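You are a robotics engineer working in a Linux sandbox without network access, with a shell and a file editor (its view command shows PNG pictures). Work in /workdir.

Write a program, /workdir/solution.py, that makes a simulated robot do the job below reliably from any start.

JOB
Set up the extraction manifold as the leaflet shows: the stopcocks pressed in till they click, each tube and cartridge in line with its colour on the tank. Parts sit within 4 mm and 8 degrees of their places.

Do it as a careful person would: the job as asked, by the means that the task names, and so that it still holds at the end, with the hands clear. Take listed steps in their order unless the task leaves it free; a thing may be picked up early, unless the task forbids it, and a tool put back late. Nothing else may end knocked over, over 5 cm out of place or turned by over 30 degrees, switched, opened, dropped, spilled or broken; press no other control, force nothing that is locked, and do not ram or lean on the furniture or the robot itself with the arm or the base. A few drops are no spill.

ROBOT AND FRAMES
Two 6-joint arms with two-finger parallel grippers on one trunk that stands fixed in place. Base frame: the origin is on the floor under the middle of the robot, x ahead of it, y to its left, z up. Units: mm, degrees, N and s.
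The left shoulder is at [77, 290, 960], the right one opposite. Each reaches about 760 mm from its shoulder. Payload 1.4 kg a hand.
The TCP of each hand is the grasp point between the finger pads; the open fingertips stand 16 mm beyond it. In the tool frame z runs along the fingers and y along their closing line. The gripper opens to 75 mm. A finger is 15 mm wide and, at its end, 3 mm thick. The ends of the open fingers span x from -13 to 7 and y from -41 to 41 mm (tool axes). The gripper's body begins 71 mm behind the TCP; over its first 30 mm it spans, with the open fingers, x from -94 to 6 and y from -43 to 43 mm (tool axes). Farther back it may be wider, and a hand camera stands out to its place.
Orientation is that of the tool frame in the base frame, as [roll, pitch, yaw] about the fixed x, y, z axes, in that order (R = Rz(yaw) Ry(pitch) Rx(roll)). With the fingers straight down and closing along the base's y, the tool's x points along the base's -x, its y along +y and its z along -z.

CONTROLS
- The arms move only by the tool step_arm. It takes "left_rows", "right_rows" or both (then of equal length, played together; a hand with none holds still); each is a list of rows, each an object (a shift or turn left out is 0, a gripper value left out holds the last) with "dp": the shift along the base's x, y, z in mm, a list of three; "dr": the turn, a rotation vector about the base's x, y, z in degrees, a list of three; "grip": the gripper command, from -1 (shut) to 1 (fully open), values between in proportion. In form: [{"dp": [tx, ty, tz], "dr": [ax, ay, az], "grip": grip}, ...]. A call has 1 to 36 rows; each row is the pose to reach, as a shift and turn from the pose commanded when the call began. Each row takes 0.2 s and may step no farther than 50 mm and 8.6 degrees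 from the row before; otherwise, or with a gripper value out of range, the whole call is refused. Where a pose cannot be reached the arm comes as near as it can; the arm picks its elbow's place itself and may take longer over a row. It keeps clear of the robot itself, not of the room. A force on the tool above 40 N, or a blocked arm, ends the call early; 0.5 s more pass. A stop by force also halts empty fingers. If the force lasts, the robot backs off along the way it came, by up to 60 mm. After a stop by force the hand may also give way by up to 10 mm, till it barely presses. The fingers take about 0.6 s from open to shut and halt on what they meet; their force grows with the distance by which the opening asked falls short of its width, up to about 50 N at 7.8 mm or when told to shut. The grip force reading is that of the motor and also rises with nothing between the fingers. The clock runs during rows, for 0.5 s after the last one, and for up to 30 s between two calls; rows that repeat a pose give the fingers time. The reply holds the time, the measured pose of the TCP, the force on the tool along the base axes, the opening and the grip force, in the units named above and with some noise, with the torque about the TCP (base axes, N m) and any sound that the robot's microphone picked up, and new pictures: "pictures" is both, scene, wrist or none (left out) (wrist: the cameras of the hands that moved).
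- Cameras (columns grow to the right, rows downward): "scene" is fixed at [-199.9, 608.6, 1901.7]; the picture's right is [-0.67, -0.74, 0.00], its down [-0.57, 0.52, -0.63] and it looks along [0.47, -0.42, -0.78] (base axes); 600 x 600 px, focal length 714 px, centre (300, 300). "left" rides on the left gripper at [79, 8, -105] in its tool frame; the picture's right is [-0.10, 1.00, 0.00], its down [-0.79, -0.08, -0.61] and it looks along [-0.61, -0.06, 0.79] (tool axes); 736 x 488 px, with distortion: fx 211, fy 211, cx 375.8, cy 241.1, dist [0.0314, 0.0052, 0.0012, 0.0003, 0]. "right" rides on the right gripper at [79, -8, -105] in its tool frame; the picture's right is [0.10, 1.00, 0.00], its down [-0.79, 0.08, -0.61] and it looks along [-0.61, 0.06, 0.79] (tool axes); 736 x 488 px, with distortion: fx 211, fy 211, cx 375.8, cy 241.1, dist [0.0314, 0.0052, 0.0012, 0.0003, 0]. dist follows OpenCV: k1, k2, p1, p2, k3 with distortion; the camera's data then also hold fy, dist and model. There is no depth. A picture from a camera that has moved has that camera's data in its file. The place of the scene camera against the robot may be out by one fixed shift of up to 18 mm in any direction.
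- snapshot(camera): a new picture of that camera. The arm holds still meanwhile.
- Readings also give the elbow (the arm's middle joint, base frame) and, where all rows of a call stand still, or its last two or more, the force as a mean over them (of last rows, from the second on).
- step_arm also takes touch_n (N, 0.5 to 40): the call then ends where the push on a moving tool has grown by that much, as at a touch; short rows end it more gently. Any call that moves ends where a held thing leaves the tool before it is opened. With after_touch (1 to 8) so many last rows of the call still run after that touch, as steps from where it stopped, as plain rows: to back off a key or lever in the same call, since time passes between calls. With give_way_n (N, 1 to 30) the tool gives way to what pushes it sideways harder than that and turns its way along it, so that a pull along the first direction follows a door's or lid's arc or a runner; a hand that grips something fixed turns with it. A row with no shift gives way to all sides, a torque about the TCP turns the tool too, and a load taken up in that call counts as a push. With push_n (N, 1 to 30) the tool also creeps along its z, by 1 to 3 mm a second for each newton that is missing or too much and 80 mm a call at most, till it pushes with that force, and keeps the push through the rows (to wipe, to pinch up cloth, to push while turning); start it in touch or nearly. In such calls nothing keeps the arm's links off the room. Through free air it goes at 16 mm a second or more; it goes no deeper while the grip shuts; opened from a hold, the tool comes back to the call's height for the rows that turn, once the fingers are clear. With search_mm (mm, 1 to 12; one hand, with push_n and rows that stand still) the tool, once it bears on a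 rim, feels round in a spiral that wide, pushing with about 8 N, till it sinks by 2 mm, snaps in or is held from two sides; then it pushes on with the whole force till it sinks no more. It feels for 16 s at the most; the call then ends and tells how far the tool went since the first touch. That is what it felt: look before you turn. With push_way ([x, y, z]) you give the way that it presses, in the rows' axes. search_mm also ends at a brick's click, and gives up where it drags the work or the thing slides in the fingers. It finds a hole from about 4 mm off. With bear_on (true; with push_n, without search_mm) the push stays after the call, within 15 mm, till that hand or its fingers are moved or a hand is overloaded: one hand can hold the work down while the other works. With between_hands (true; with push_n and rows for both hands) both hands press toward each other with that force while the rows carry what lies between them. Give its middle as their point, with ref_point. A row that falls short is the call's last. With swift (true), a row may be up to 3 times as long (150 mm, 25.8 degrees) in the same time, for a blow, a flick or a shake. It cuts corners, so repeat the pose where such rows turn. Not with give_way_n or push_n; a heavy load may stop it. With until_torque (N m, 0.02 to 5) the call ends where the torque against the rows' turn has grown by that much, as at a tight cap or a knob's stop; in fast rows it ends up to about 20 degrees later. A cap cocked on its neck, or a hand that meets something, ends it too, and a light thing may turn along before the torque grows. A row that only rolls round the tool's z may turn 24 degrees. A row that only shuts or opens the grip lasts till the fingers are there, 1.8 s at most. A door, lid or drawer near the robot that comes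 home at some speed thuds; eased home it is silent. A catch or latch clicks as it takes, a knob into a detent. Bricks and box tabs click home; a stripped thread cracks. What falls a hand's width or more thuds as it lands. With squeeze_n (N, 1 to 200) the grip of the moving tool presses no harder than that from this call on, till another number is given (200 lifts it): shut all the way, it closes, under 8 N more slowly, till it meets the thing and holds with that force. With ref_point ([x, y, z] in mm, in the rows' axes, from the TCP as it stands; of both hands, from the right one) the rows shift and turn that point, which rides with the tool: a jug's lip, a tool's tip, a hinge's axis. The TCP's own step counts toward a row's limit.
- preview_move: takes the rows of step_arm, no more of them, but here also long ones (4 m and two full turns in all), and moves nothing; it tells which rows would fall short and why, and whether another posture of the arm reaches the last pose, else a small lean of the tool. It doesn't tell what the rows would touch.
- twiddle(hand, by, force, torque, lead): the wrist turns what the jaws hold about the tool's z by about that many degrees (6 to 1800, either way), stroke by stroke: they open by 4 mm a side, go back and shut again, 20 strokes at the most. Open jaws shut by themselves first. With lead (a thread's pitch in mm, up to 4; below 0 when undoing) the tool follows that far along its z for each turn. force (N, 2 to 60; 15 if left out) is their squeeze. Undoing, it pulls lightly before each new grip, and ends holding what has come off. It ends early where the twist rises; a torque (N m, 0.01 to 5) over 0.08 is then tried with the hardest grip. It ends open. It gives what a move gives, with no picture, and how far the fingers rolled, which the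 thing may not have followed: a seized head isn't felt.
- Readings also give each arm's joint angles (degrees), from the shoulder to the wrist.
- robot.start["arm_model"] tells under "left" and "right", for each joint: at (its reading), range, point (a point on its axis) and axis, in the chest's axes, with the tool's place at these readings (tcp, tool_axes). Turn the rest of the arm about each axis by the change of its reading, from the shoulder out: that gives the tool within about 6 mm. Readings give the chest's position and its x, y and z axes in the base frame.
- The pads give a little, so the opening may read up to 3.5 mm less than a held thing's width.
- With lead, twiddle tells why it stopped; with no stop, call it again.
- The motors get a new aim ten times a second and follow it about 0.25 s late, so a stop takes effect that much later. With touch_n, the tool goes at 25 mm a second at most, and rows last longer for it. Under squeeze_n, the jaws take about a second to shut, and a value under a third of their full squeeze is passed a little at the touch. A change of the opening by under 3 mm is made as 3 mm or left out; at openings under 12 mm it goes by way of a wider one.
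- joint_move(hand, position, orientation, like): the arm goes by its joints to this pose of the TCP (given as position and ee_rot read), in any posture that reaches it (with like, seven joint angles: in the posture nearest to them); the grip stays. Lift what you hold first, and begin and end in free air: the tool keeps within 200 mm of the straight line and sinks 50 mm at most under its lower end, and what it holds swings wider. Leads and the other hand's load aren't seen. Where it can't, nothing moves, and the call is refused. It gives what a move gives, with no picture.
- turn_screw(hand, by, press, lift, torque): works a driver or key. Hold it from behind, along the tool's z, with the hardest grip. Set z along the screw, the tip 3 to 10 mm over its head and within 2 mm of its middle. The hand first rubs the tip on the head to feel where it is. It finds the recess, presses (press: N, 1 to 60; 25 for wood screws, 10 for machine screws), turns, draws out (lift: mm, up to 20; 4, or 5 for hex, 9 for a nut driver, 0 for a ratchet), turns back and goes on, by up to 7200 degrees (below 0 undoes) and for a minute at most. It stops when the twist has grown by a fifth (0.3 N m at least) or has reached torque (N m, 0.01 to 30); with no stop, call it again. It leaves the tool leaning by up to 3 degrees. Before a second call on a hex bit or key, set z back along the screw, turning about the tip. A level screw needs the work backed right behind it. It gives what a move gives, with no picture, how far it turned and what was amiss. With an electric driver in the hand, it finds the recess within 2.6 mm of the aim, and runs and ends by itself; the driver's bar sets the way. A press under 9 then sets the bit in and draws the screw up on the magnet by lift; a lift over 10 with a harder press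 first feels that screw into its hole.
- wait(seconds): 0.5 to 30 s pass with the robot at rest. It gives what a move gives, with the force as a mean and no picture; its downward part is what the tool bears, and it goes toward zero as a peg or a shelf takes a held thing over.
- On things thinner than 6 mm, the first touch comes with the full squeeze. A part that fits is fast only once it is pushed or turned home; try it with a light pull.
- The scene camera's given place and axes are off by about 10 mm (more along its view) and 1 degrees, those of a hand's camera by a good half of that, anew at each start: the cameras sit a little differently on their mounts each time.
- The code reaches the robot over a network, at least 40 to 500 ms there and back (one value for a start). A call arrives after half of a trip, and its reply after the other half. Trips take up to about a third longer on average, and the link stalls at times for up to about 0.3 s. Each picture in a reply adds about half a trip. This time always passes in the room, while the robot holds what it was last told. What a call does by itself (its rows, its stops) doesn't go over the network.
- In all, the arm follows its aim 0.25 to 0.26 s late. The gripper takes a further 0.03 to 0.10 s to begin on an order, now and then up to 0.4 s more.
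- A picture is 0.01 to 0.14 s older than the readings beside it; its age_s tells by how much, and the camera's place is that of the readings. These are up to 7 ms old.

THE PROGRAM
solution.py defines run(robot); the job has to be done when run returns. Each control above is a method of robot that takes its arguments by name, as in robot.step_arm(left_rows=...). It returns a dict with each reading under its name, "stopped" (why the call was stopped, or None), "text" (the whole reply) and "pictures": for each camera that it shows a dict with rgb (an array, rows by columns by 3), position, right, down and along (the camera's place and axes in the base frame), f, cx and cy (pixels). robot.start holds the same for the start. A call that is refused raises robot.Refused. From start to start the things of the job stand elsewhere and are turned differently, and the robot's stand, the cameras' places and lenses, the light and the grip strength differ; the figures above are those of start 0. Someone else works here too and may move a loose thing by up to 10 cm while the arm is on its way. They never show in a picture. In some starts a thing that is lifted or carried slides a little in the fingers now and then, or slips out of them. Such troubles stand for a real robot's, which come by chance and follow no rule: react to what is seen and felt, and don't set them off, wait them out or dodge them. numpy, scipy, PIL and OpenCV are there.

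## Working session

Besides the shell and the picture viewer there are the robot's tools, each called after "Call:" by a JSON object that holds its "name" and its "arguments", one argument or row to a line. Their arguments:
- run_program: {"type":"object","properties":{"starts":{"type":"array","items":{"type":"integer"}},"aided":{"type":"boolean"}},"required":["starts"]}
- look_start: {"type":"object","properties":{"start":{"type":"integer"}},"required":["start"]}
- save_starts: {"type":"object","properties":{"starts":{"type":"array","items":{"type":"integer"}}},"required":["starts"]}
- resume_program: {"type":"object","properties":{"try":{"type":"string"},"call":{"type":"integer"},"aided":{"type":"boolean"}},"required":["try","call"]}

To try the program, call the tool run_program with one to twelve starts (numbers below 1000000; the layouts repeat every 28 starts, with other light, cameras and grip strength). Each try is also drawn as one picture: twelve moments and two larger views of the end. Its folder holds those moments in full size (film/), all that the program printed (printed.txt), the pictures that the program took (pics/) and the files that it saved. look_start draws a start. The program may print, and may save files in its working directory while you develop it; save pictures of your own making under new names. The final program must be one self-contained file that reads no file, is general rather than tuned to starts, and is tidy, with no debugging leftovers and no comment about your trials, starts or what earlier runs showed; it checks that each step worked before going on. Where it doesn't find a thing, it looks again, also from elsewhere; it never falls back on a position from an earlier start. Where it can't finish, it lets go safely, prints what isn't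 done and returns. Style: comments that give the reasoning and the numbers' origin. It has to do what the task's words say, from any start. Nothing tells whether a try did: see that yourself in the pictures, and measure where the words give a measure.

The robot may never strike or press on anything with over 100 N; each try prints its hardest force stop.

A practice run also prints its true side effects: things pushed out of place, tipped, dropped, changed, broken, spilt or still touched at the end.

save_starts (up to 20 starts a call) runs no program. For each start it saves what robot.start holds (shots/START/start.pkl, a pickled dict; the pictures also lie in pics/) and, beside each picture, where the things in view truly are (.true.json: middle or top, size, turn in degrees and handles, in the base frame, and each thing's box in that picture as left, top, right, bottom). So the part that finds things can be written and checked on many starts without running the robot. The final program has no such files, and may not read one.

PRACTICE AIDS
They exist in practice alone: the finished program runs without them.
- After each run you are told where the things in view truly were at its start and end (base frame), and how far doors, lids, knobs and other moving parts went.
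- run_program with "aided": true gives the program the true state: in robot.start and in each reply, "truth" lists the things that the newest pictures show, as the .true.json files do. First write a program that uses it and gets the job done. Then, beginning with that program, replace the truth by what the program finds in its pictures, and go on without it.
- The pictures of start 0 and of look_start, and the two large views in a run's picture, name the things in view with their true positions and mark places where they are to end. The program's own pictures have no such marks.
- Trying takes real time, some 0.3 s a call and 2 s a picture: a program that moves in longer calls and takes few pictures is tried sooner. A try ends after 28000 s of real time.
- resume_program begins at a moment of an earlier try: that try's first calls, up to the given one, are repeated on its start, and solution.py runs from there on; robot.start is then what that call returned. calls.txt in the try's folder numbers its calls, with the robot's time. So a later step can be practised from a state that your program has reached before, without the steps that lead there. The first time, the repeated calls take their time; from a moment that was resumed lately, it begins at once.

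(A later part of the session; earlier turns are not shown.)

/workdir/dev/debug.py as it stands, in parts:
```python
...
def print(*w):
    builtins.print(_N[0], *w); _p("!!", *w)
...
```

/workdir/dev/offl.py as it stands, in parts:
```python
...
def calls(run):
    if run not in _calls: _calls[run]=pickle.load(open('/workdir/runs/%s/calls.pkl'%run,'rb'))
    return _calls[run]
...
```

```bash
cd /workdir && awk '$1>=905 && $1<=948' runs/011_start2/log.txt | cut -c1-215
```

```text
905   look r jump [-0.1  0.1  0.4] tube B 1.00 lid 0.94 stopc 0.50 cartr 0.86 cartr* 0.57 ('held', array([-0. ,  0. ,  0.3, -0. ,  0.3,  0. ]), 25)
906   look l jump [ 0.1 -0.1 -0. ] tube B 1.00 rack 0.55 lid 0.89 stopc 0.51 cartr 0.63 cartr* 0.18 ('held', array([ 0.,  0., -0.,  0., -0.,  0.]), 25)
907     step r 2 [-0.  -0.1  6.9] [-0. -0. -0.]  -> [561.3, 139.8, 986.8] F [-3.2, -2.4, -1.1] w 17.4 59.9 
908   look r jump [ 0.5 -0.2  0.2] tube B 1.00 lid 0.86 stopc 0.54 cartr 0.80 cartr* 0.46 ('held', array([ 0. , -0. , -0.1, -0. , -0.1, -0. ]), 22)
909   look l jump [0. 0. 0.] tube B 1.00 rack 0.64 lid 0.87 stopc 0.47 cartr 0.67 cartr* 0.03 ('held', array([ 0.,  0.,  0.,  0., -0.,  0.]), 22)
910     step r 3 [ 0.2 -0.5 -2.5] [ 0.  -0.  -0.1]  -> [562.0, 139.7, 985.1] F [-2.6, -3.1, -0.2] w 17.4 60.3 
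911     step r 3 [-0.1 -0.4 -2.5] [ 0.  -0.1 -0.1]  -> [560.6, 139.2, 980.5] F [4.3, 2.8, 1.2] w 17.4 60.0 
912     step r 3 [ 1.   0.1 -2.5] [ 0.1 -0.2 -0.1]  -> [562.0, 139.6, 979.9] F [2.1, 1.9, 2.3] w 17.1 60.2 
913     step r 3 [-0.1 -0.3 -2.5] [-0.   0.  -0.1]  -> [561.5, 140.2, 979.7] F [-2.6, -0.6, 1.2] w 17.1 59.9 
914     step r 3 [ 0.1 -0.9 -2.5] [-0.2  0.2 -0.1]  -> [562.3, 139.1, 979.3] F [1.9, 0.9, 3.6] w 17.1 60.0 
915     step r 3 [0.  0.  4.2] [0. 0. 0.]  -> [562.6, 138.7, 979.7] F [-4.2, -1.8, -1.2] w 17.1 59.8 
915 * lower 3.0 [ 0.7 -0.3  7.9  0.1 -0.   0.1] [-4.6 -3.1 -0.5]
916   look r jump [-0.9  0.3  0.7] tube B 1.00 lid 0.95 stopc 0.47 cartr 0.77 cartr* 0.53 ('held', array([ 0.1, -0. ,  0.3, -0. , -0.1, -0. ]), 24)
917   look l jump [ 0.  -0.1  0.1] tube B 1.00 rack 0.73 lid 0.88 stopc 0.51 cartr 0.65 cartr* 0.27 ('held', array([ 0.,  0., -0.,  0., -0.,  0.]), 24)
918     step r 2 [-0.  -0.1  7.1] [ 0. -0. -0.]  -> [563.3, 138.3, 985.2] F [-2.3, -1.7, -0.5] w 17.1 60.0 
919   look r jump [-0.2 -0.  -0.4] tube B 1.00 lid 0.86 stopc 0.60 cartr 0.75 cartr* 0.38 ('held', array([ 0.1,  0. ,  0.1, -0.2, -0.3, -0. ]), 17)
920   look l jump [ 0.1  0.3 -0.2] tube B 1.00 rack 0.73 lid 0.87 stopc 0.51 cartr 0.72 cartr* 0.15 ('held', array([-0.,  0.,  0.,  0., -0.,  0.]), 17)
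921     step r 3 [ 0.2  0.7 -2.5] [ 0.1  0.1 -0. ]  -> [562.7, 138.6, 984.0] F [-0.2, -0.2, -0.5] w 17.1 59.6 
922     step r 3 [ 0.7  0.6 -2.5] [ 0.2  0.  -0. ]  -> [562.4, 138.6, 981.8] F [-0.6, -0.5, 1.1] w 17.1 59.9 
923     step r 3 [ 0.9  0.7 -2.5] [ 0.3 -0.   0. ]  -> [564.1, 140.6, 979.7] F [2.8, 2.0, 2.5] w 17.1 60.4 
924     step r 3 [-0.6 -1.  -2.5] [-0.1  0.2 -0. ]  -> [564.3, 140.7, 979.6] F [4.3, 2.2, 2.1] w 17.1 60.3 
925     step r 3 [-0.9 -1.2 -2.5] [-0.2  0.3 -0.1]  -> [564.5, 140.2, 979.2] F [3.2, 2.1, 3.1] w 17.1 59.8 
926     step r 3 [0.  0.  4.1] [0. 0. 0.]  -> [562.6, 138.0, 976.4] F [0.0, 0.1, -0.7] w 17.1 59.8 
926 * lower 3.0 [-0.5 -1.4  5.  -0.  -0.1 -0.1] [-0.9 -0.4 -0.7]
927   look r jump [-0.7  0.3  0.1] tube B 1.00 lid 0.83 stopc 0.38 cartr 0.86 cartr* 0.53 ('held', array([-0.1, -0.2,  0.4,  0.3,  0.1,  0. ]), 22)
928   look l jump [ 0.1 -0.2  0. ] tube B 1.00 rack 0.73 lid 0.89 stopc 0.46 cartr 0.72 cartr* 0.17 ('held', array([ 0.,  0., -0.,  0., -0.,  0.]), 22)
929     step r 3 [ 0.  -0.1 10.3] [ 0. -0. -0.]  -> [563.1, 137.5, 987.7] F [-3.2, -1.6, -1.2] w 17.1 59.5 
930   look r jump [ 0.1 -0.   0. ] tube B 1.00 lid 0.86 stopc 0.55 cartr 0.81 cartr* 0.51 ('held', array([ 0.1, -0.1,  0.2,  0.1, -0.1,  0. ]), 23)
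931   look l jump [0.1 0.  0. ] tube B 1.00 rack 0.73 lid 0.89 stopc 0.47 cartr 0.61 cartr* 0.19 ('held', array([ 0.,  0.,  0.,  0., -0.,  0.]), 23)
932     step r 3 [-0.6  0.8 -2.5] [-0.1  0.   0. ]  -> [561.9, 137.0, 984.3] F [1.9, 0.8, 0.5] w 17.1 60.1 
933     step r 3 [ 0.3  1.3 -2.5] [ 0.1 -0.1  0. ]  -> [561.7, 138.4, 982.7] F [-0.8, 0.1, 1.9] w 17.1 60.2 
934     step r 3 [ 0.4  0.4 -2.5] [ 0.1 -0.1  0.1]  -> [562.2, 138.9, 978.7] F [-2.0, -1.9, 0.2] w 17.1 60.2 
935     step r 3 [ 0.   0.2 -2.5] [ 0.1 -0.1  0.1]  -> [563.1, 138.7, 977.8] F [0.4, 0.1, 0.6] w 17.1 60.3 
936     step r 3 [-0.7  0.3 -2.5] [ 0.1 -0.1  0.1]  -> [561.9, 139.6, 971.9] F [3.5, 2.2, 1.8] w 17.1 59.9 
936 * lower 3.0 [-0.2  0.2  1.1 -0.3  0.2 -0.1] [3.1 2.3 0.9]
937   look r jump [ 1.2 -0.3 -0.4] tube B 1.00 lid 0.80 stopc 0.21 cartr 0.76 cartr* 0.46 ('held', array([ 0.2, -0.1,  0.2, -0.1, -0.1, -0. ]), 19)
938   look l jump [-0.1  0.1 -0.1] tube B 1.00 rack 0.55 lid 0.90 stopc 0.45 cartr 0.59 cartr* 0.14 ('held', array([-0., -0.,  0., -0.,  0., -0.]), 19)
938 * lower 0.8 [ 0.5 -0.9  0.8 -0.4  0.1 -0.3] [2.3 1.2 0.7]
939     step r 2 [0. 0. 0.] [0. 0. 0.]  -> [562.1, 139.4, 972.1] F [0.1, -0.9, -0.6] w 26.1 0.1 ('EXTRA', {'heard': 'thud'})
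940     step r 7 [-0.2 -0.5 40. ] [-0.  0.  0.]  -> [563.5, 139.9, 1015.3] F [-5.5, -3.7, -1.5] w 26.1 0.0 
941   look r jump [ 0.5 -0.1  0.7] tube B 1.00 lid 0.79 stopc 0.43 cartr 0.46 
942   look l jump [0.1 0.1 0. ] tube B 1.00 rack 0.73 lid 0.94 stopc 0.47 cartr 0.41 
942 * set_in cartridge miss [ 0.  0.  0.  0. -0.  0.] lid [-0.3  0.2 -1.1 -0.1 -0.3  0.3] rack [ 2.2 -0.8 -0.7  0.4] real 2749 cpu 235
942 * plan cartridge 21 right (110, 60) spin 40.0 fall 0 room [6.3 6.8]
943     step l 2 [ -2.5 -30.5   0.1] [0.5 0.3 0. ]  -> [532.6, 234.1, 967.7] F [-2.5, 0.7, -1.5] w 19.4 0.1 
943 * watch left [530.8 230.1 972.4] (15, 50)
944     step r 14 [-117.8 -303.5  -64.1] [ -2.7   6.1 -42.6]  -> [445.9, -165.9, 949.9] F [1.6, 0.8, 0.3] w 33.1 0.0 
945     step r 4 [  0.2   2.2 -95.8] [ 0.4 -0.5 -0.7]  -> [446.1, -163.1, 855.0] F [0.4, 0.4, 2.1] w 33.1 0.0 
946   look r jump [ 0.3 -0.7  0.5] tank 0.97 cartrB 0.88 rack 0.60 lid 0.94 tube 0.00 stopc 0.66 cartr 0.72 
947     step r 4 [-0.1 -0.1 -6.1] [-0.   0.1 -0.1]  -> [445.0, -162.9, 847.1] F [-1.1, -0.5, 1.3] w 33.1 0.1 
948     step r 6 [  0.6  -0.1 -31.1] [-0.3 -0.1  0.1]  -> [444.2, -161.9, 816.5] F [-1.0, -1.7, 1.7] w 33.1 0.0 
```

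```bash
cd /workdir/dev && grep -n "plan cartridge" ../runs/011_start2/log.txt | head -2; awk '$1>=862 && $1<=905' ../runs/011_start2/log.txt | grep -E "look|\*" | cut -c1-200; python - <<'E'
import cv2,numpy as np
a=cv2.imread('/workdir/runs/011_start2/v0908.jpg');b=cv2.imread('/workdir/runs/011_start2/v0909.jpg')
cv2.imwrite('/workdir/tmp/s0.png',np.vstack([a[100:876],b[100:876]]))
E
```

```text
934:822 * plan cartridge 23 right (100, 65) spin 30.0 fall 0 room [8. 8.]
985:866 * plan cartridge 26 right (80, 65) spin 70.0 fall 0 room [8.  6.1]
862   look l jump [ 0.1 -0.   0.1] lid 0.70 stopc 0.40 cartr* 0.53 ('held', array([ 0. , -0.2, -0.1, -0.2, -0.1, -0. ]), 30)
862 * lower 0.8 [-0.4  0.1 -0.5 -0.1  0.3 -0.2] [2.2 2.4 0.2]
865   look r jump [-0.1  0.2  0.6] tube B 1.00 cartr 0.91 
866   look l jump [ 0.1 -0.  -0.1] lid 0.72 stopc 0.36 cartr 0.67 
866 * set_in cartridge miss [ 0.2 -0.  -0.9  0.2 -0.  -0. ] lid [-0.7 -0.8 -0.9 -0.1 -0.3  0. ] rack [ 2.2 -0.8 -0.7  0.4] real 2549 cpu 210
866 * plan cartridge 26 right (80, 65) spin 70.0 fall 0 room [8.  6.1]
867 * watch left [533.8 261.7 971. ] (14, 50)
870   look r jump [ 0.3 -0.2  0.5] cartrB 0.80 cartr 0.92 
873   look r jump [-0.2 -0.8 -0.2] cartrB 0.96 cartr 0.68 
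876   look r jump [-0.1  0.3  0.3] cartrB 0.96 cartr 0.88 cartr* 0.61 ('held', array([ 0.3, -0.1, -0.1,  0.1, -0.1, -0. ]), 18)
876 * pick cartridge 17.4 [-0.3  0.5 -0.7  0.1  0.1  0. ]
878   look r jump [ 0.1 -0.5 -0.1] cartrB 0.83 cartr 0.75 cartr* 0.62 ('held', array([ 0.1,  0.1,  0.2, -0.1, -0.1,  0. ]), 28)
882   look r jump [ 1.  -0.1 -0. ] tube B 1.00 lid 0.58 stopc 0.17 cartr 0.35 cartr* 0.23 ('held', array([-0., -0.,  0.,  0.,  0., -0.]), 14)
883   look l jump [0.2 0.  0. ] tube B 1.00 rack 0.73 lid 0.92 stopc 0.49 cartr 0.72 cartr* 0.48 ('held', array([-0. , -0.3,  1. , -0.5,  0.1,  0. ]), 14)
885   look r jump [-0.3 -0.1 -0.6] tube B 1.00 lid 0.87 stopc 0.58 cartr 0.88 cartr* 0.52 ('held', array([ 0.1,  0. , -0.9,  0.3,  1. ,  0. ]), 23)
886   look l jump [ 0.1 -0.  -0. ] tube B 1.00 rack 0.64 lid 0.90 stopc 0.51 cartr 0.61 cartr* 0.41 ('held', array([ 0. ,  0.1, -0. ,  0.1, -0. ,  0. ]), 23)
893 * lower 3.0 [ 0.9  0.4 10.5  0.4 -0.4 -0. ] [-0.9 -0.6  0.3]
894   look r jump [ 0.3 -0.1  0.3] tube B 1.00 lid 0.89 stopc 0.53 cartr 1.00 cartr* 0.43 ('held', array([0. , 0. , 0.3, 0. , 0. , 0. ]), 20)
895   look l jump [ 0.   0.1 -0. ] tube B 1.00 rack 0.73 lid 0.88 stopc 0.51 cartr 0.61 cartr* 0.39 ('held', array([ 0. ,  0. , -0.1, -0.2,  0. , -0. ]), 20)
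897   look r jump [ 0.1 -0.1 -0.1] tube B 1.00 lid 0.89 stopc 0.58 cartr 0.88 cartr* 0.46 ('held', array([ 0.1,  0. , -0.3,  0. ,  0.1,  0. ]), 22)
898   look l jump [ 0.  -0.1 -0. ] tube B 1.00 rack 0.55 lid 0.89 stopc 0.51 cartr 0.67 cartr* 0.41 ('held', array([-0. , -0.1, -0. , -0. , -0. , -0. ]), 22)
904 * lower 3.0 [-0.6  0.1  8.3  0.1 -0.1  0.1] [-1.7 -1.3 -0.7]
905   look r jump [-0.1  0.1  0.4] tube B 1.00 lid 0.94 stopc 0.50 cartr 0.86 cartr* 0.57 ('held', array([-0. ,  0. ,  0.3, -0. ,  0.3,  0. ]), 25)
```

View /workdir/tmp/s0.png

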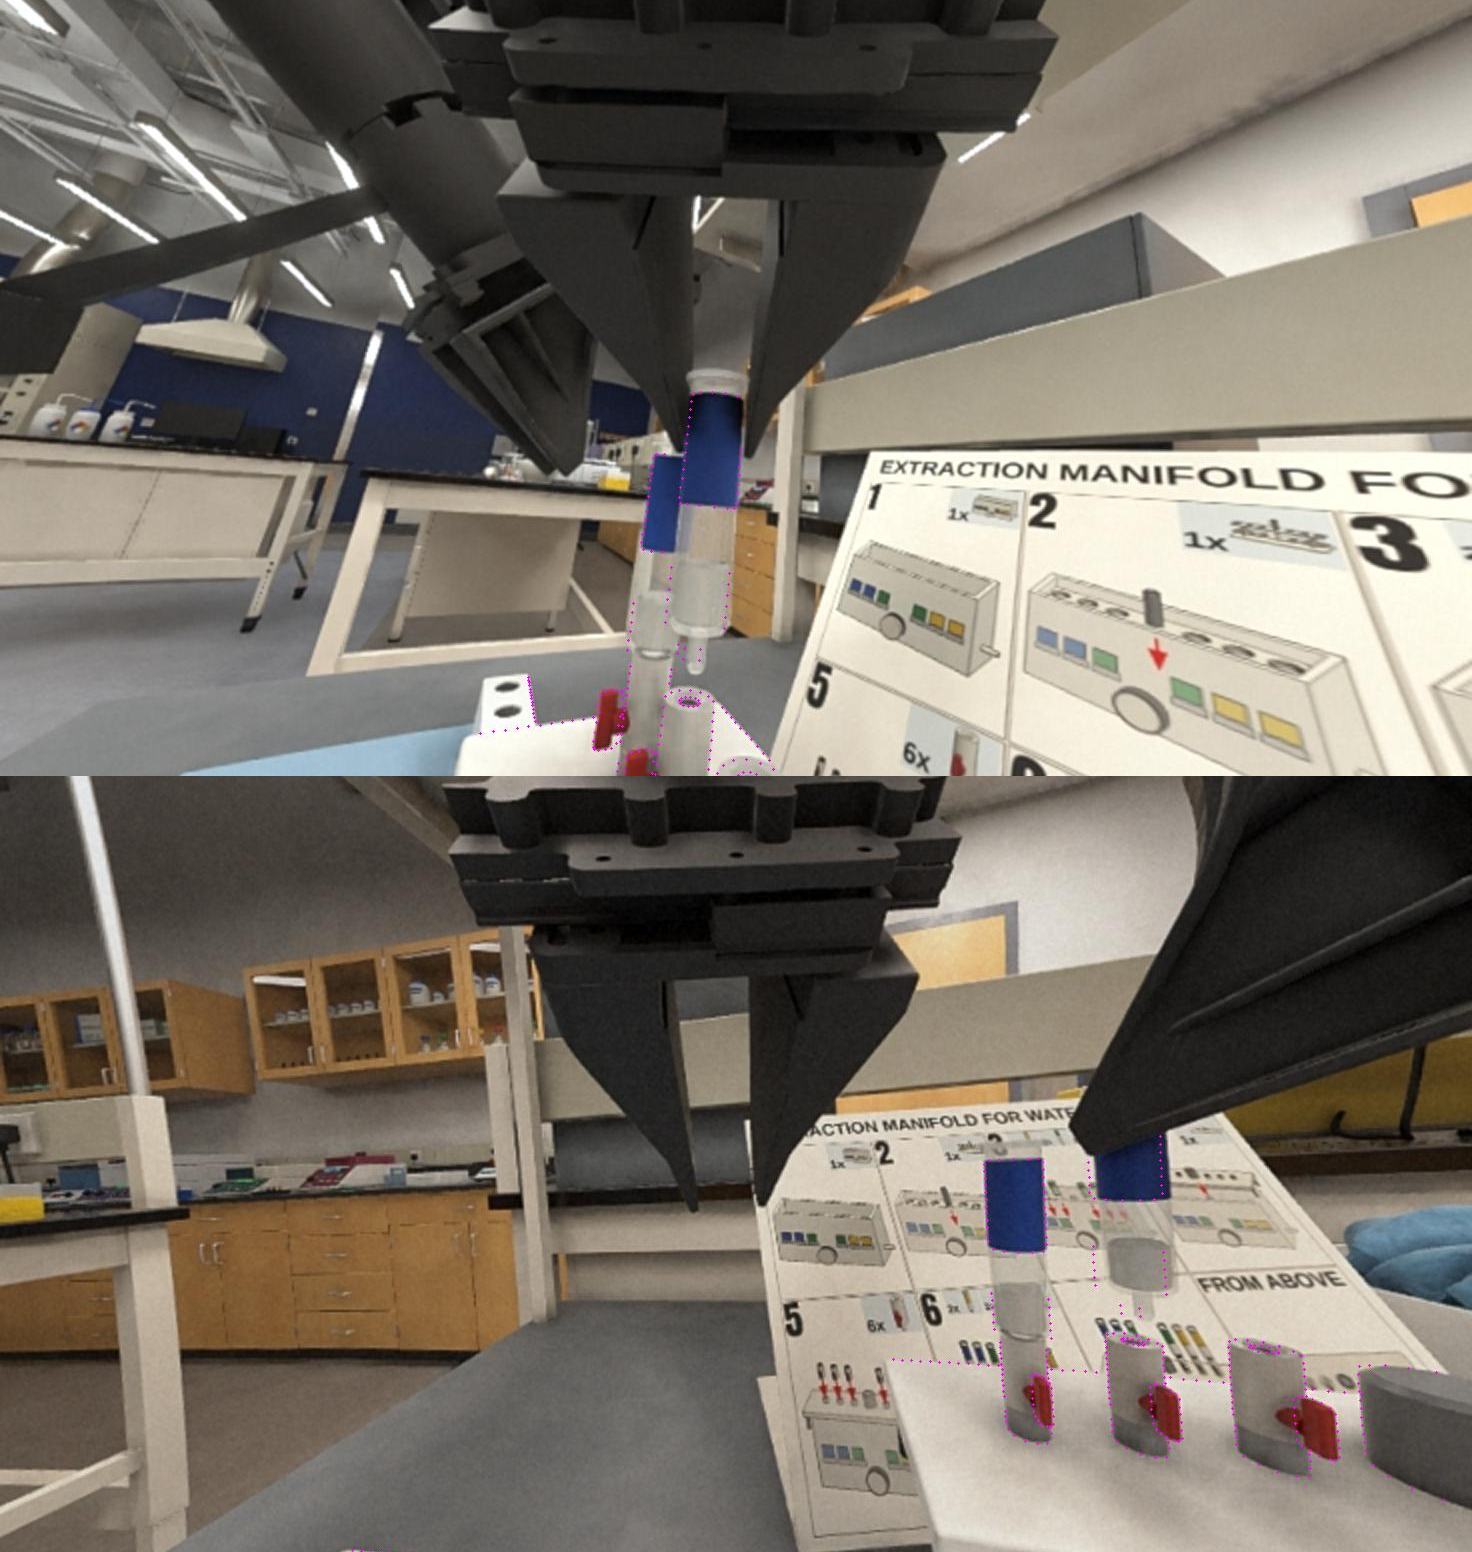

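```bash
cd /workdir/dev && python - <<'E'
import cv2,numpy as np
R=lambda n:cv2.imread('/workdir/runs/011_start2/v%04d.jpg'%n)
top=np.hstack([R(n)[420:900,540:860] for n in (878,882,885,937,941)])
bot=np.hstack([R(n)[380:860,950:1270] for n in (883,886,928,938,942)])
cv2.imwrite('/workdir/tmp/s0.png',np.vstack([top,bot]))
E
```

```text
(no output)
```

View /workdir/tmp/s0.png

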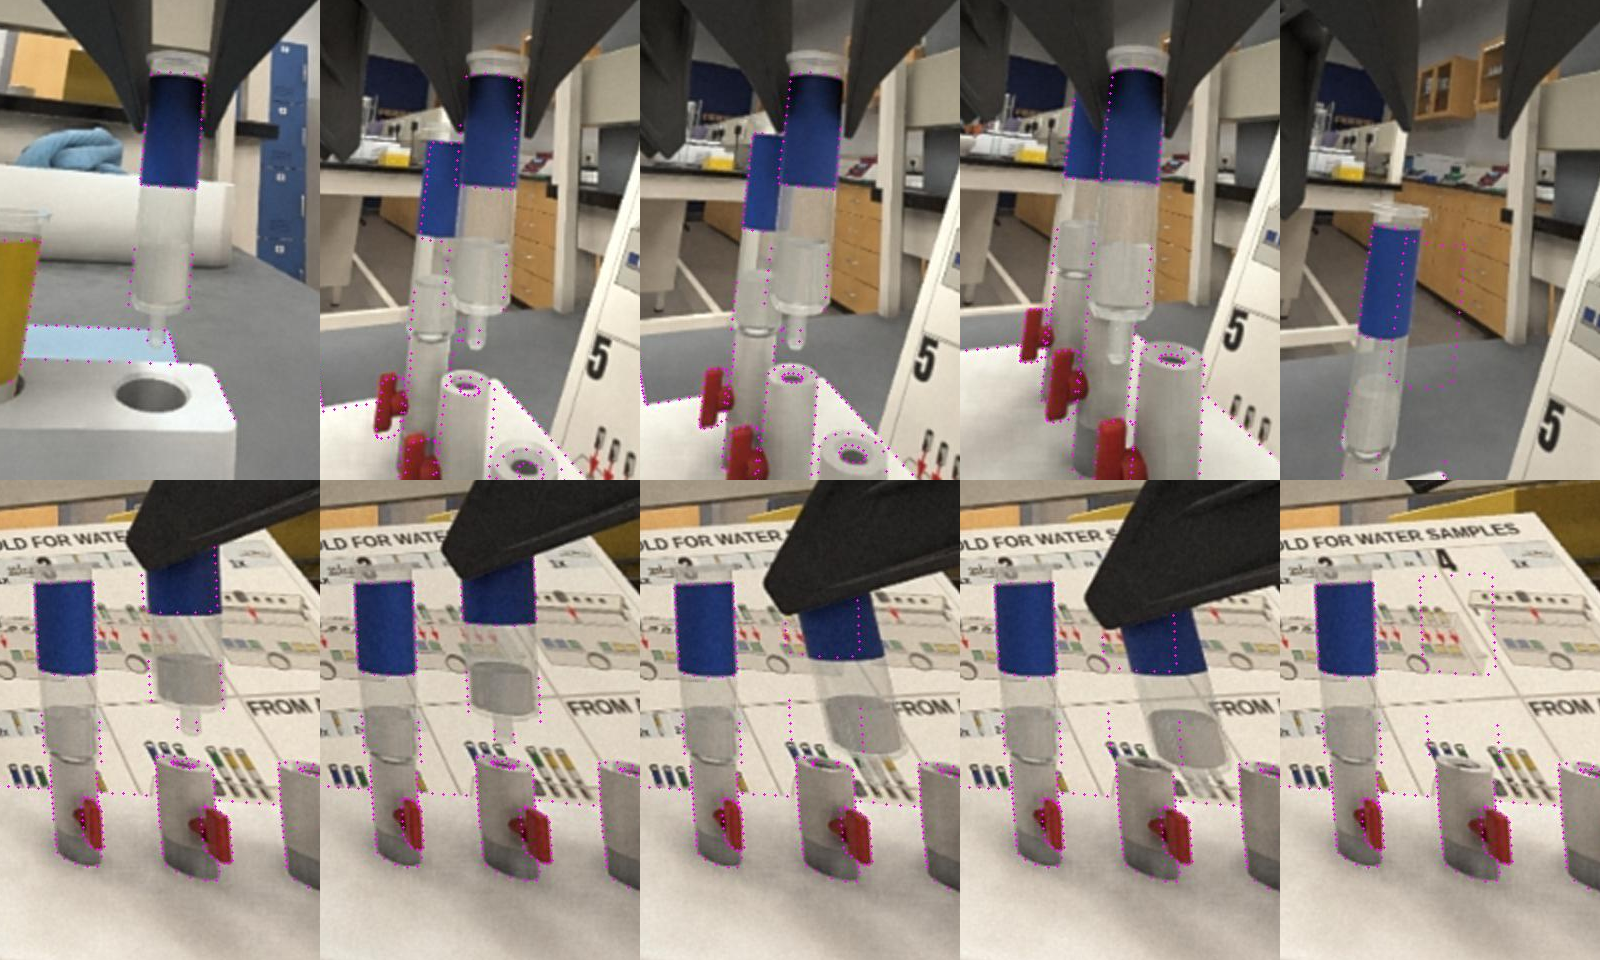

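```bash
cd /workdir && for r in runs/010_start1 runs/011_start{0,2,3,5,6,7,9,10,11,13}; do echo -n "${r:9}: "; grep -E '\* (plan|lower)' $r/log.txt | awk '$3=="plan"{printf " %s", substr($4,1,1)} $3=="lower"{e=$4-int($4); if(e<0.01) printf "."}'; echo; done; cd dev; python - <<'E'
from offl import *
st,cs=calls('011_start2')
for t in cs[908][2]['truth']: print(t)
E
```

```text
start1:  r. t.. t. t. t. t. t. l. s. s. s. s. s. s. c. c. c. c. c. c.
start0:  r.. t. t. t. t. t. t. l. s. s.. s. s s s s
start2:  r.. t. t.. t. t. t. t. l. s. s s. s s. s s. s. s. c.. c..... c. c. c. c.
start3:  r.. t. t.. t. t. t. t. l. s. s s. s. s. s. s. c. c. c. c. c. c.
start5:  r. t. t. t. t. t. t. l... s. s. s. s. s. s. c. c. c. c. c. c.
start6:  r. t. t. t. t. t. t. l. s. s s.. s.. s. s. s. c. c. c.. c. c. c.
start7:  r. t. t. t. t. t. t. l. s. s.. s s. s s. s. s. c. c.. c. c. c.. c..
start9:  r. t. t. t. t. t. t. l. s. s.. s s. s. s. s. c.. c.. c. c. c. c.
start10:  r. t. t. t. t. t. t. l l. s. s. s s. s s. s. s. c. c.. c. c.. c. c.
start11:  r.. t.. t. t. t. t. t. l. s.. s s. s. s. s. s. c. c.. c. c. c. c.
start13:  r r.. t. t. t. t. t. t. l. s.. s. s. s. s. s. c. c... c. c. c. c.
{'name': 'manifold tank', 'centre': [548.0, 67.0, 802.0], 'size': [260.0, 110.0, 125.0], 'yaw': -92.0, 'tilt': 0, 'foot_top_z': [740.0, 865.0]}
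{'name': 'manifold rack', 'centre': [563.0, 77.0, 803.0], 'size': [219.0, 65.0, 110.0], 'yaw': -92.0, 'tilt': 0, 'foot_top_z': [748.0, 858.0]}
{'name': 'manifold lid', 'centre': [562.0, 77.0, 869.0], 'size': [268.0, 92.0, 64.0], 'yaw': -92.0, 'tilt': 0, 'foot_top_z': [837.0, 901.0]}
{'name': 'collection tube', 'centre': [565.0, 141.0, 804.0], 'size': [16.0, 16.0, 100.0], 'yaw': -101.0, 'tilt': 0, 'foot_top_z': [754.0, 854.0]}
{'name': 'collection tube', 'centre': [566.0, 171.0, 804.0], 'size': [16.0, 16.0, 100.0], 'yaw': -94.0, 'tilt': 0, 'foot_top_z': [754.0, 854.0]}
{'name': 'collection tube', 'centre': [565.0, 111.0, 804.0], 'size': [16.0, 16.0, 100.0], 'yaw': -121.0, 'tilt': 0, 'foot_top_z': [754.0, 854.0]}
{'name': 'collection tube', 'centre': [563.0, 43.0, 804.0], 'size': [16.0, 16.0, 100.0], 'yaw': -115.0, 'tilt': 0, 'foot_top_z': [754.0, 854.0]}
{'name': 'collection tube', 'centre': [560.0, -17.0, 804.0], 'size': [16.0, 16.0, 100.0], 'yaw': -151.0, 'tilt': 0, 'foot_top_z': [754.0, 854.0]}
{'name': 'collection tube', 'centre': [561.0, 13.0, 804.0], 'size': [16.0, 16.0, 100.0], 'yaw': -103.0, 'tilt': 0, 'foot_top_z': [754.0, 854.0]}
{'name': 'extraction cartridge', 'centre': [565.0, 172.0, 937.0], 'size': [20.0, 20.0, 75.0], 'yaw': -65.0, 'tilt': 0, 'foot_top_z': [899.0, 974.0]}
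{'name': 'extraction cartridge', 'centre': [563.0, 140.0, 952.0], 'size': [20.0, 20.0, 75.0], 'yaw': -17.0, 'tilt': 3, 'foot_top_z': [914.0, 991.0]}
{'name': 'extraction cartridge', 'centre': [440.0, -284.0, 785.0], 'size': [20.0, 20.0, 75.0], 'yaw': -94.0, 'tilt': 0, 'foot_top_z': [748.0, 823.0]}
{'name': 'extraction cartridge', 'centre': [448.0, -164.0, 785.0], 'size': [20.0, 20.0, 75.0], 'yaw': -94.0, 'tilt': 0, 'foot_top_z': [748.0, 823.0]}
{'name': 'extraction cartridge', 'centre': [446.0, -204.0, 785.0], 'size': [20.0, 20.0, 75.0], 'yaw': -94.0, 'tilt': 0, 'foot_top_z': [748.0, 823.0]}
{'name': 'extraction cartridge', 'centre': [438.0, -324.0, 785.0], 'size': [20.0, 20.0, 75.0], 'yaw': -94.0, 'tilt': 0, 'foot_top_z': [748.0, 823.0]}
{'name': 'stopcock', 'centre': [555.0, -16.0, 892.0], 'size': [12.0, 20.0, 32.0], 'yaw': -93.0, 'tilt': 0, 'foot_top_z': [876.0, 908.0]}
```

```bash
cd /workdir && for r in runs/010_start1 runs/011_start{0,2,3,5,6,7,9,10,11,13}; do grep -E '\* (plan|lower)' $r/log.txt | tr -d '[]' | awk -v R=${r:9} '$3=="plan"{p=$4} $3=="lower"{e=$4-int($4); if(e<0.01 && $7>$4+2.5) printf "%s %s %s: xy %s %s z %s | rot %s %s %s | Fz %s\n", R,$1,p,$5,$6,$7,$8,$9,$10,$13}'; done | sort -k3,3 | column -t
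```

```text
bash: column: command not found
```

```bash
cd /workdir && for r in runs/010_start1 runs/011_start{0,2,3,5,6,7,9,10,11,13}; do grep -E '\* (plan|lower)' $r/log.txt | tr -d '[]' | awk -v R=${r:9} '$3=="plan"{p=$4} $3=="lower"{e=$4-int($4); if(e<0.01 && $7>$4+2.5) printf "%s %s %s: xy %s %s z %s | rot %s %s %s\n", R,$1,p,$5,$6,$7,$8,$9,$10}'; done | sort -k3,3 
```

```text
start10 798 cartridge: xy -1.4 0.8 z 8. | rot 0.5 -0.3 0.2
start11 816 cartridge: xy 1. -0.4 z 8.9 | rot 0.2 -0.2 -0.2
start13 771 cartridge: xy -0.9 -0.4 z 8. | rot 0. 0.1 0.1
start13 783 cartridge: xy 0.9 0.7 z 6.5 | rot 0.6 -0.6 0.1
start2 843 cartridge: xy 1.4 2.4 z 19.9 | rot 0.4 -0.6 0.3
start2 893 cartridge: xy 0.9 0.4 z 10.5 | rot 0.4 -0.4 -0.
start2 904 cartridge: xy -0.6 0.1 z 8.3 | rot 0.1 -0.1 0.1
start2 915 cartridge: xy 0.7 -0.3 z 7.9 | rot 0.1 -0. 0.1
start6 835 cartridge: xy 1.2 1.1 z 11.1 | rot 0.3 -0.6 0.2
start7 803 cartridge: xy 0. 0.4 z 6.7 | rot 0.4 -0.1 -0.
start7 913 cartridge: xy -1.3 -0.2 z 7.1 | rot 0.4 -0.1 0.1
start7 958 cartridge: xy -0.4 1.2 z 8.1 | rot 0.4 -0.2 0.5
start9 775 cartridge: xy 1.8 1.7 z 9. | rot 0.4 -0.6 0.1
start5 358 lid: xy -0.1 0.3 z 5.6 | rot 0. -0.1 -0.
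start5 374 lid: xy 0.2 -0.9 z 6.4 | rot -0.1 -0.3 -0.1
start5 390 lid: xy 1. -0.6 z 6.8 | rot -0.2 -0.3 -0.1
start0 64 rack: xy 0.4 0.7 z 9.3 | rot 0. -0.1 -0.1
start11 53 rack: xy 0.4 2.1 z 116.2 | rot 0.3 -0.2 -0.1
start13 68 rack: xy 1.2 1.3 z 33.9 | rot 0.2 -0.1 -0.1
start2 54 rack: xy 0.7 0.4 z 119.8 | rot 0.2 -0.2 -0.
start3 58 rack: xy 0.3 2.3 z 43.9 | rot 0.4 -0.4 0.1
start5 55 rack: xy 0.6 0.9 z 7.1 | rot 0. -0. 0.1
start0 473 stopcock: xy 1.3 1. z 9.2 | rot 0.3 -0.4 0.
start11 431 stopcock: xy 1.2 -0.1 z 8.2 | rot 0.1 -0.4 -0.3
start13 438 stopcock: xy 1.9 0.8 z 17. | rot 0.2 -0.3 -0.
start6 481 stopcock: xy 0.5 2. z 14.6 | rot 0.4 -0.3 -0.1
start6 545 stopcock: xy 0.3 0.8 z 6.7 | rot 0.2 0. -0.1
start7 442 stopcock: xy 1.7 0.9 z 10.3 | rot 0.1 -0.3 -0.1
start9 432 stopcock: xy 0.1 0.5 z 9.8 | rot 0.4 -0.4 0.
start1 105 tube: xy -0.1 -1.4 z 20. | rot -0.2 -0.3 -0.2
start11 116 tube: xy 0.7 -0.2 z 14.8 | rot -0.1 0.1 0.1
start2 172 tube: xy 0.9 -1.4 z 17.1 | rot -0.2 -0.1 -0.2
start3 169 tube: xy -0. -1.4 z 40. | rot -0.2 -0.2 -0.
```

```bash
cd /workdir && f(){ awk -v a=$2 -v b=$3 '$1>=a && $1<=b' runs/011_start$1/log.txt | grep -v look | cut -c1-130; echo; }; f 2 836 843; f 13 433 438; f 6 475 481; f 3 50 58; f 3 162 169; f 13 764 783; f 7 905 913
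```

```text
838     step r 3 [-1.1  2.6  0.6] [ 0.9 -0.7  0.2]  -> [560.6, 170.0, 989.4] F [3.8, 4.0, 0.4] w 17.4 60.0 
841     step r 3 [ 0.1  0.7 -2.6] [ 0.   0.1 -0.1]  -> [560.6, 171.1, 991.0] F [-2.1, -2.1, -0.5] w 17.4 60.1 
842     step r 3 [ 0.1 -0.2 -2.5] [-0.1  0.2 -0.1]  -> [561.9, 172.6, 990.9] F [-4.1, -3.5, -2.0] w 17.4 60.1 
843     step r 3 [0.  0.  4.5] [0. 0. 0.]  -> [561.9, 172.5, 993.2] F [-2.9, -2.4, -1.7] w 17.4 59.7 
843 * lower 3.0 [ 1.4  2.4 19.9  0.4 -0.6  0.3] [-2.4 -2.6 -1.3]

434     step r 3 [-0.   0.2 -2.4] [-0.1  0.2  0.1]  -> [503.7, 150.4, 926.5] F [1.3, 1.8, -0.4] w 11.2 49.7 
435     step r 3 [-0.1  0.3 -2.4] [-0.2  0.2  0.1]  -> [504.7, 151.2, 928.3] F [-3.7, -4.1, -0.5] w 11.2 50.2 
436     step r 3 [-0.8 -0.2 -2.4] [-0.2  0.3  0.1]  -> [503.7, 150.1, 923.8] F [-0.1, -0.4, 0.4] w 11.2 49.1 
437     step r 3 [-0.2  0.7 -2.4] [-0.1  0.2  0.1]  -> [504.7, 151.7, 924.3] F [-1.1, -1.6, -0.1] w 11.2 49.9 
438     step r 3 [0.  0.  4.1] [0. 0. 0.]  -> [505.2, 151.9, 928.3] F [-2.3, -3.8, -1.0] w 11.2 49.6 
438 * lower 3.0 [ 1.9  0.8 17.   0.2 -0.3 -0. ] [-2.8 -3.5 -0.5]

476     step r 3 [ 0.6  0.5 -2.5] [-0.1 -0.   0. ]  -> [565.0, 134.4, 940.4] F [-1.3, -2.6, -0.7] w 11.4 51.2 
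477     step r 3 [ 0.5 -0.4 -2.5] [-0.1  0.   0. ]  -> [565.3, 134.3, 938.7] F [1.7, 2.4, -0.6] w 11.4 51.1 
478     step r 3 [ 0.3 -0.3 -2.5] [-0.1  0.1  0. ]  -> [565.4, 134.5, 936.9] F [1.9, 3.0, 0.3] w 11.4 51.3 
479     step r 3 [ 0.3 -0.5 -2.5] [-0.1  0.1  0. ]  -> [565.6, 133.2, 932.1] F [3.9, 2.9, 0.9] w 11.4 51.1 
480     step r 3 [ 0.2  0.4 -2.5] [-0.1  0.   0.1]  -> [566.3, 135.0, 934.6] F [-4.7, -3.8, -1.8] w 11.4 51.0 
481     step r 3 [0.  0.  4.8] [0. 0. 0.]  -> [566.3, 135.3, 939.5] F [1.1, 0.2, 0.6] w 11.4 51.0 
481 * lower 3.0 [ 0.5  2.  14.6  0.4 -0.3 -0.1] [-1.5 -1.2  0.2]

50     step r 3 [ 0.2  0.  -2.5] [0. 0. 0.]  -> [547.0, 62.1, 973.2] F [-0.1, 0.5, -0.8] w 13.3 54.6 
51     step r 3 [-0.5  0.  -2.5] [0.  0.1 0. ]  -> [546.4, 61.6, 966.3] F [5.0, 2.1, -1.0] w 13.3 54.3 
52     step r 5 [  0.1   0.8 -12. ] [ 0.1 -0.1  0.1]  -> [546.1, 61.7, 954.8] F [0.9, 0.1, -2.0] w 13.3 54.8 
53     step r 5 [  0.3   0.9 -12. ] [ 0.1 -0.1  0.1]  -> [546.1, 62.4, 942.4] F [3.7, 2.7, 0.1] w 13.3 54.6 
54     step r 5 [  0.4   0.4 -12. ] [-0.  -0.2 -0. ]  -> [546.4, 65.3, 933.7] F [5.5, 3.1, -1.1] w 13.3 54.2 
55     step r 5 [ -0.1  -1.6 -12. ] [-0.1  0.  -0.1]  -> [546.5, 62.3, 918.7] F [3.5, 1.8, -0.5] w 13.3 54.4 
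56     step r 5 [  0.    0.8 -12. ] [-0.  -0.1 -0. ]  -> [546.9, 64.0, 910.5] F [0.0, -0.1, -0.1] w 13.3 55.2 
57     step r 5 [ -0.4  -0.4 -12. ] [-0.1  0.  -0. ]  -> [545.6, 63.9, 899.9] F [0.1, -0.7, 0.8] w 13.3 55.1 
58     step r 3 [0.  0.  4.5] [0. 0. 0.]  -> [546.0, 65.0, 903.2] F [-3.2, -2.6, -1.5] w 12.9 54.8 
58 * lower 3.0 [ 0.3  2.3 43.9  0.4 -0.4  0.1] [-3.4 -2.2 -2. ]

162     step l 3 [-0.4 -0.4 -2.5] [ 0.1 -0.  -0.1]  -> [542.4, -4.9, 910.9] F [0.2, 0.2, 0.0] w 15.0 54.9 
163     step l 3 [-1.2  1.1 -2.5] [ 0.2  0.1 -0.1]  -> [540.6, -4.0, 906.6] F [1.5, -2.0, 0.6] w 14.6 55.0 
164     step l 3 [ 0.2  0.3 -2.5] [ 0.   0.1 -0.1]  -> [541.2, -2.9, 904.9] F [0.0, -0.5, 0.7] w 14.6 55.0 
165     step l 3 [-0.2 -0.5 -2.5] [ 0.  -0.  -0.1]  -> [541.4, -2.7, 903.3] F [0.5, -1.0, 0.9] w 14.6 55.4 
166     step l 3 [-0.4 -0.6 -2.5] [ 0.   0.  -0.1]  -> [541.7, -3.6, 901.7] F [0.3, -1.0, 0.8] w 14.6 55.1 
167     step l 3 [-0.6  0.1 -2.5] [ 0.  0. -0.]  -> [541.2, -3.8, 899.4] F [0.8, -1.4, 1.3] w 14.6 55.0 
168     step l 5 [ -0.3   0.2 -12. ] [ 0.  0. -0.]  -> [540.8, -3.7, 889.1] F [-0.8, -0.1, 0.9] w 14.6 54.9 
169     step l 3 [0.  0.  4.3] [0. 0. 0.]  -> [540.6, -4.7, 891.0] F [-2.3, 2.4, 0.0] w 14.6 54.8 
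169 * lower 3.0 [-0.  -1.4 40.  -0.2 -0.2 -0. ] [-1.9  1.6 -1.1]

766     step r 3 [ 0.2  0.3 -2.5] [ 0.2 -0.3 -0.1]  -> [511.1, 122.3, 979.9] F [4.2, 2.1, -0.2] w 16.6 49.8 
767     step r 3 [-0.2 -0.3 -2.5] [ 0.1 -0.1 -0. ]  -> [510.5, 122.7, 977.9] F [4.2, 3.7, 2.0] w 16.6 49.6 
768     step r 3 [ 0.3 -0.6 -2.5] [ 0. -0. -0.]  -> [512.1, 122.9, 977.5] F [4.6, 2.1, 1.1] w 16.6 50.0 
769     step r 3 [-0.9 -0.8 -2.5] [-0.1  0.1 -0. ]  -> [512.2, 123.0, 977.0] F [-1.8, -0.6, 0.0] w 16.6 49.8 
770     step r 3 [-1.  -1.  -2.5] [-0.2  0.2 -0.1]  -> [512.0, 122.4, 976.7] F [-3.5, -3.2, -1.0] w 16.6 50.2 
771     step r 3 [0.  0.  4.8] [0. 0. 0.]  -> [510.3, 121.3, 977.7] F [-1.7, -1.8, -1.0] w 16.6 50.2 
771 * lower 3.0 [-0.9 -0.4  8.   0.   0.1  0.1] [-1.3 -1.  -1.4]
774     step r 2 [ 0.1 -0.1  7.8] [-0.  0. -0.]  -> [509.8, 121.5, 986.3] F [-2.0, -2.9, -1.4] w 16.6 50.1 
777     step r 3 [ 0.4 -0.1 -2.5] [ 0.2 -0.1 -0. ]  -> [509.9, 120.6, 983.3] F [-3.4, -1.9, -1.2] w 16.6 49.7 
778     step r 3 [ 0.5  0.6 -2.5] [ 0.2 -0.2 -0. ]  -> [510.0, 121.5, 978.2] F [0.7, -0.3, -1.2] w 16.6 49.5 
779     step r 3 [ 0.5 -0.1 -2.5] [ 0.2 -0.1 -0. ]  -> [510.6, 121.5, 977.3] F [0.1, 0.7, 0.0] w 16.6 50.3 
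780     step r 3 [ 0.1 -0.1 -2.5] [ 0.2 -0.1 -0. ]  -> [512.1, 123.4, 976.4] F [3.2, 1.8, 1.6] w 16.6 50.1 
781     step r 3 [-1.1 -1.7 -2.5] [-0.1  0.2 -0. ]  -> [512.1, 123.0, 975.2] F [3.4, 2.3, 1.3] w 16.6 50.2 
782     step r 3 [-1.1 -1.5 -2.5] [-0.3  0.3 -0.1]  -> [511.7, 122.7, 974.6] F [4.4, 2.2, 1.0] w 16.6 50.4 
783     step r 3 [0.  0.  4.5] [0. 0. 0.]  -> [511.2, 121.1, 976.2] F [-1.2, -0.4, -1.2] w 16.6 50.1 
783 * lower 3.0 [ 0.9  0.7  6.5  0.6 -0.6  0.1] [-1.7 -1.1 -1.1]

907     step r 3 [ 0.3  0.7 -2.5] [ 0.3 -0.1  0. ]  -> [559.6, -8.3, 974.0] F [-0.6, 0.1, -1.2] w 17.6 53.4 
908     step r 3 [ 1.   0.3 -2.5] [ 0.3 -0.2 -0. ]  -> [561.6, -7.6, 972.2] F [2.5, 0.5, 0.2] w 17.6 53.5 
909     step r 3 [-0.4 -0.5 -2.5] [ 0.   0.  -0.1]  -> [561.7, -7.2, 970.5] F [3.4, 1.6, 2.9] w 17.6 52.8 
910     step r 3 [-0.5 -0.9 -2.5] [ 0.   0.1 -0.1]  -> [561.6, -7.4, 969.9] F [2.2, 0.6, 5.2] w 17.6 52.3 
911     step r 3 [-0.4 -0.9 -2.5] [-0.1  0.1 -0.1]  -> [561.4, -8.0, 969.3] F [2.2, -0.6, 5.9] w 17.6 53.4 
912     step r 3 [-0.3 -0.6 -2.5] [-0.2  0.1 -0.2]  -> [561.0, -7.8, 969.0] F [2.1, 0.7, 6.4] w 17.6 52.7 
913     step r 3 [0.  0.  5.9] [0. 0. 0.]  -> [559.9, -9.3, 970.0] F [-3.5, -1.3, -1.2] w 17.6 52.8 
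913 * lower 3.0 [-1.3 -0.2  7.1  0.4 -0.1  0.1] [-4.4 -1.8 -1.5]
```

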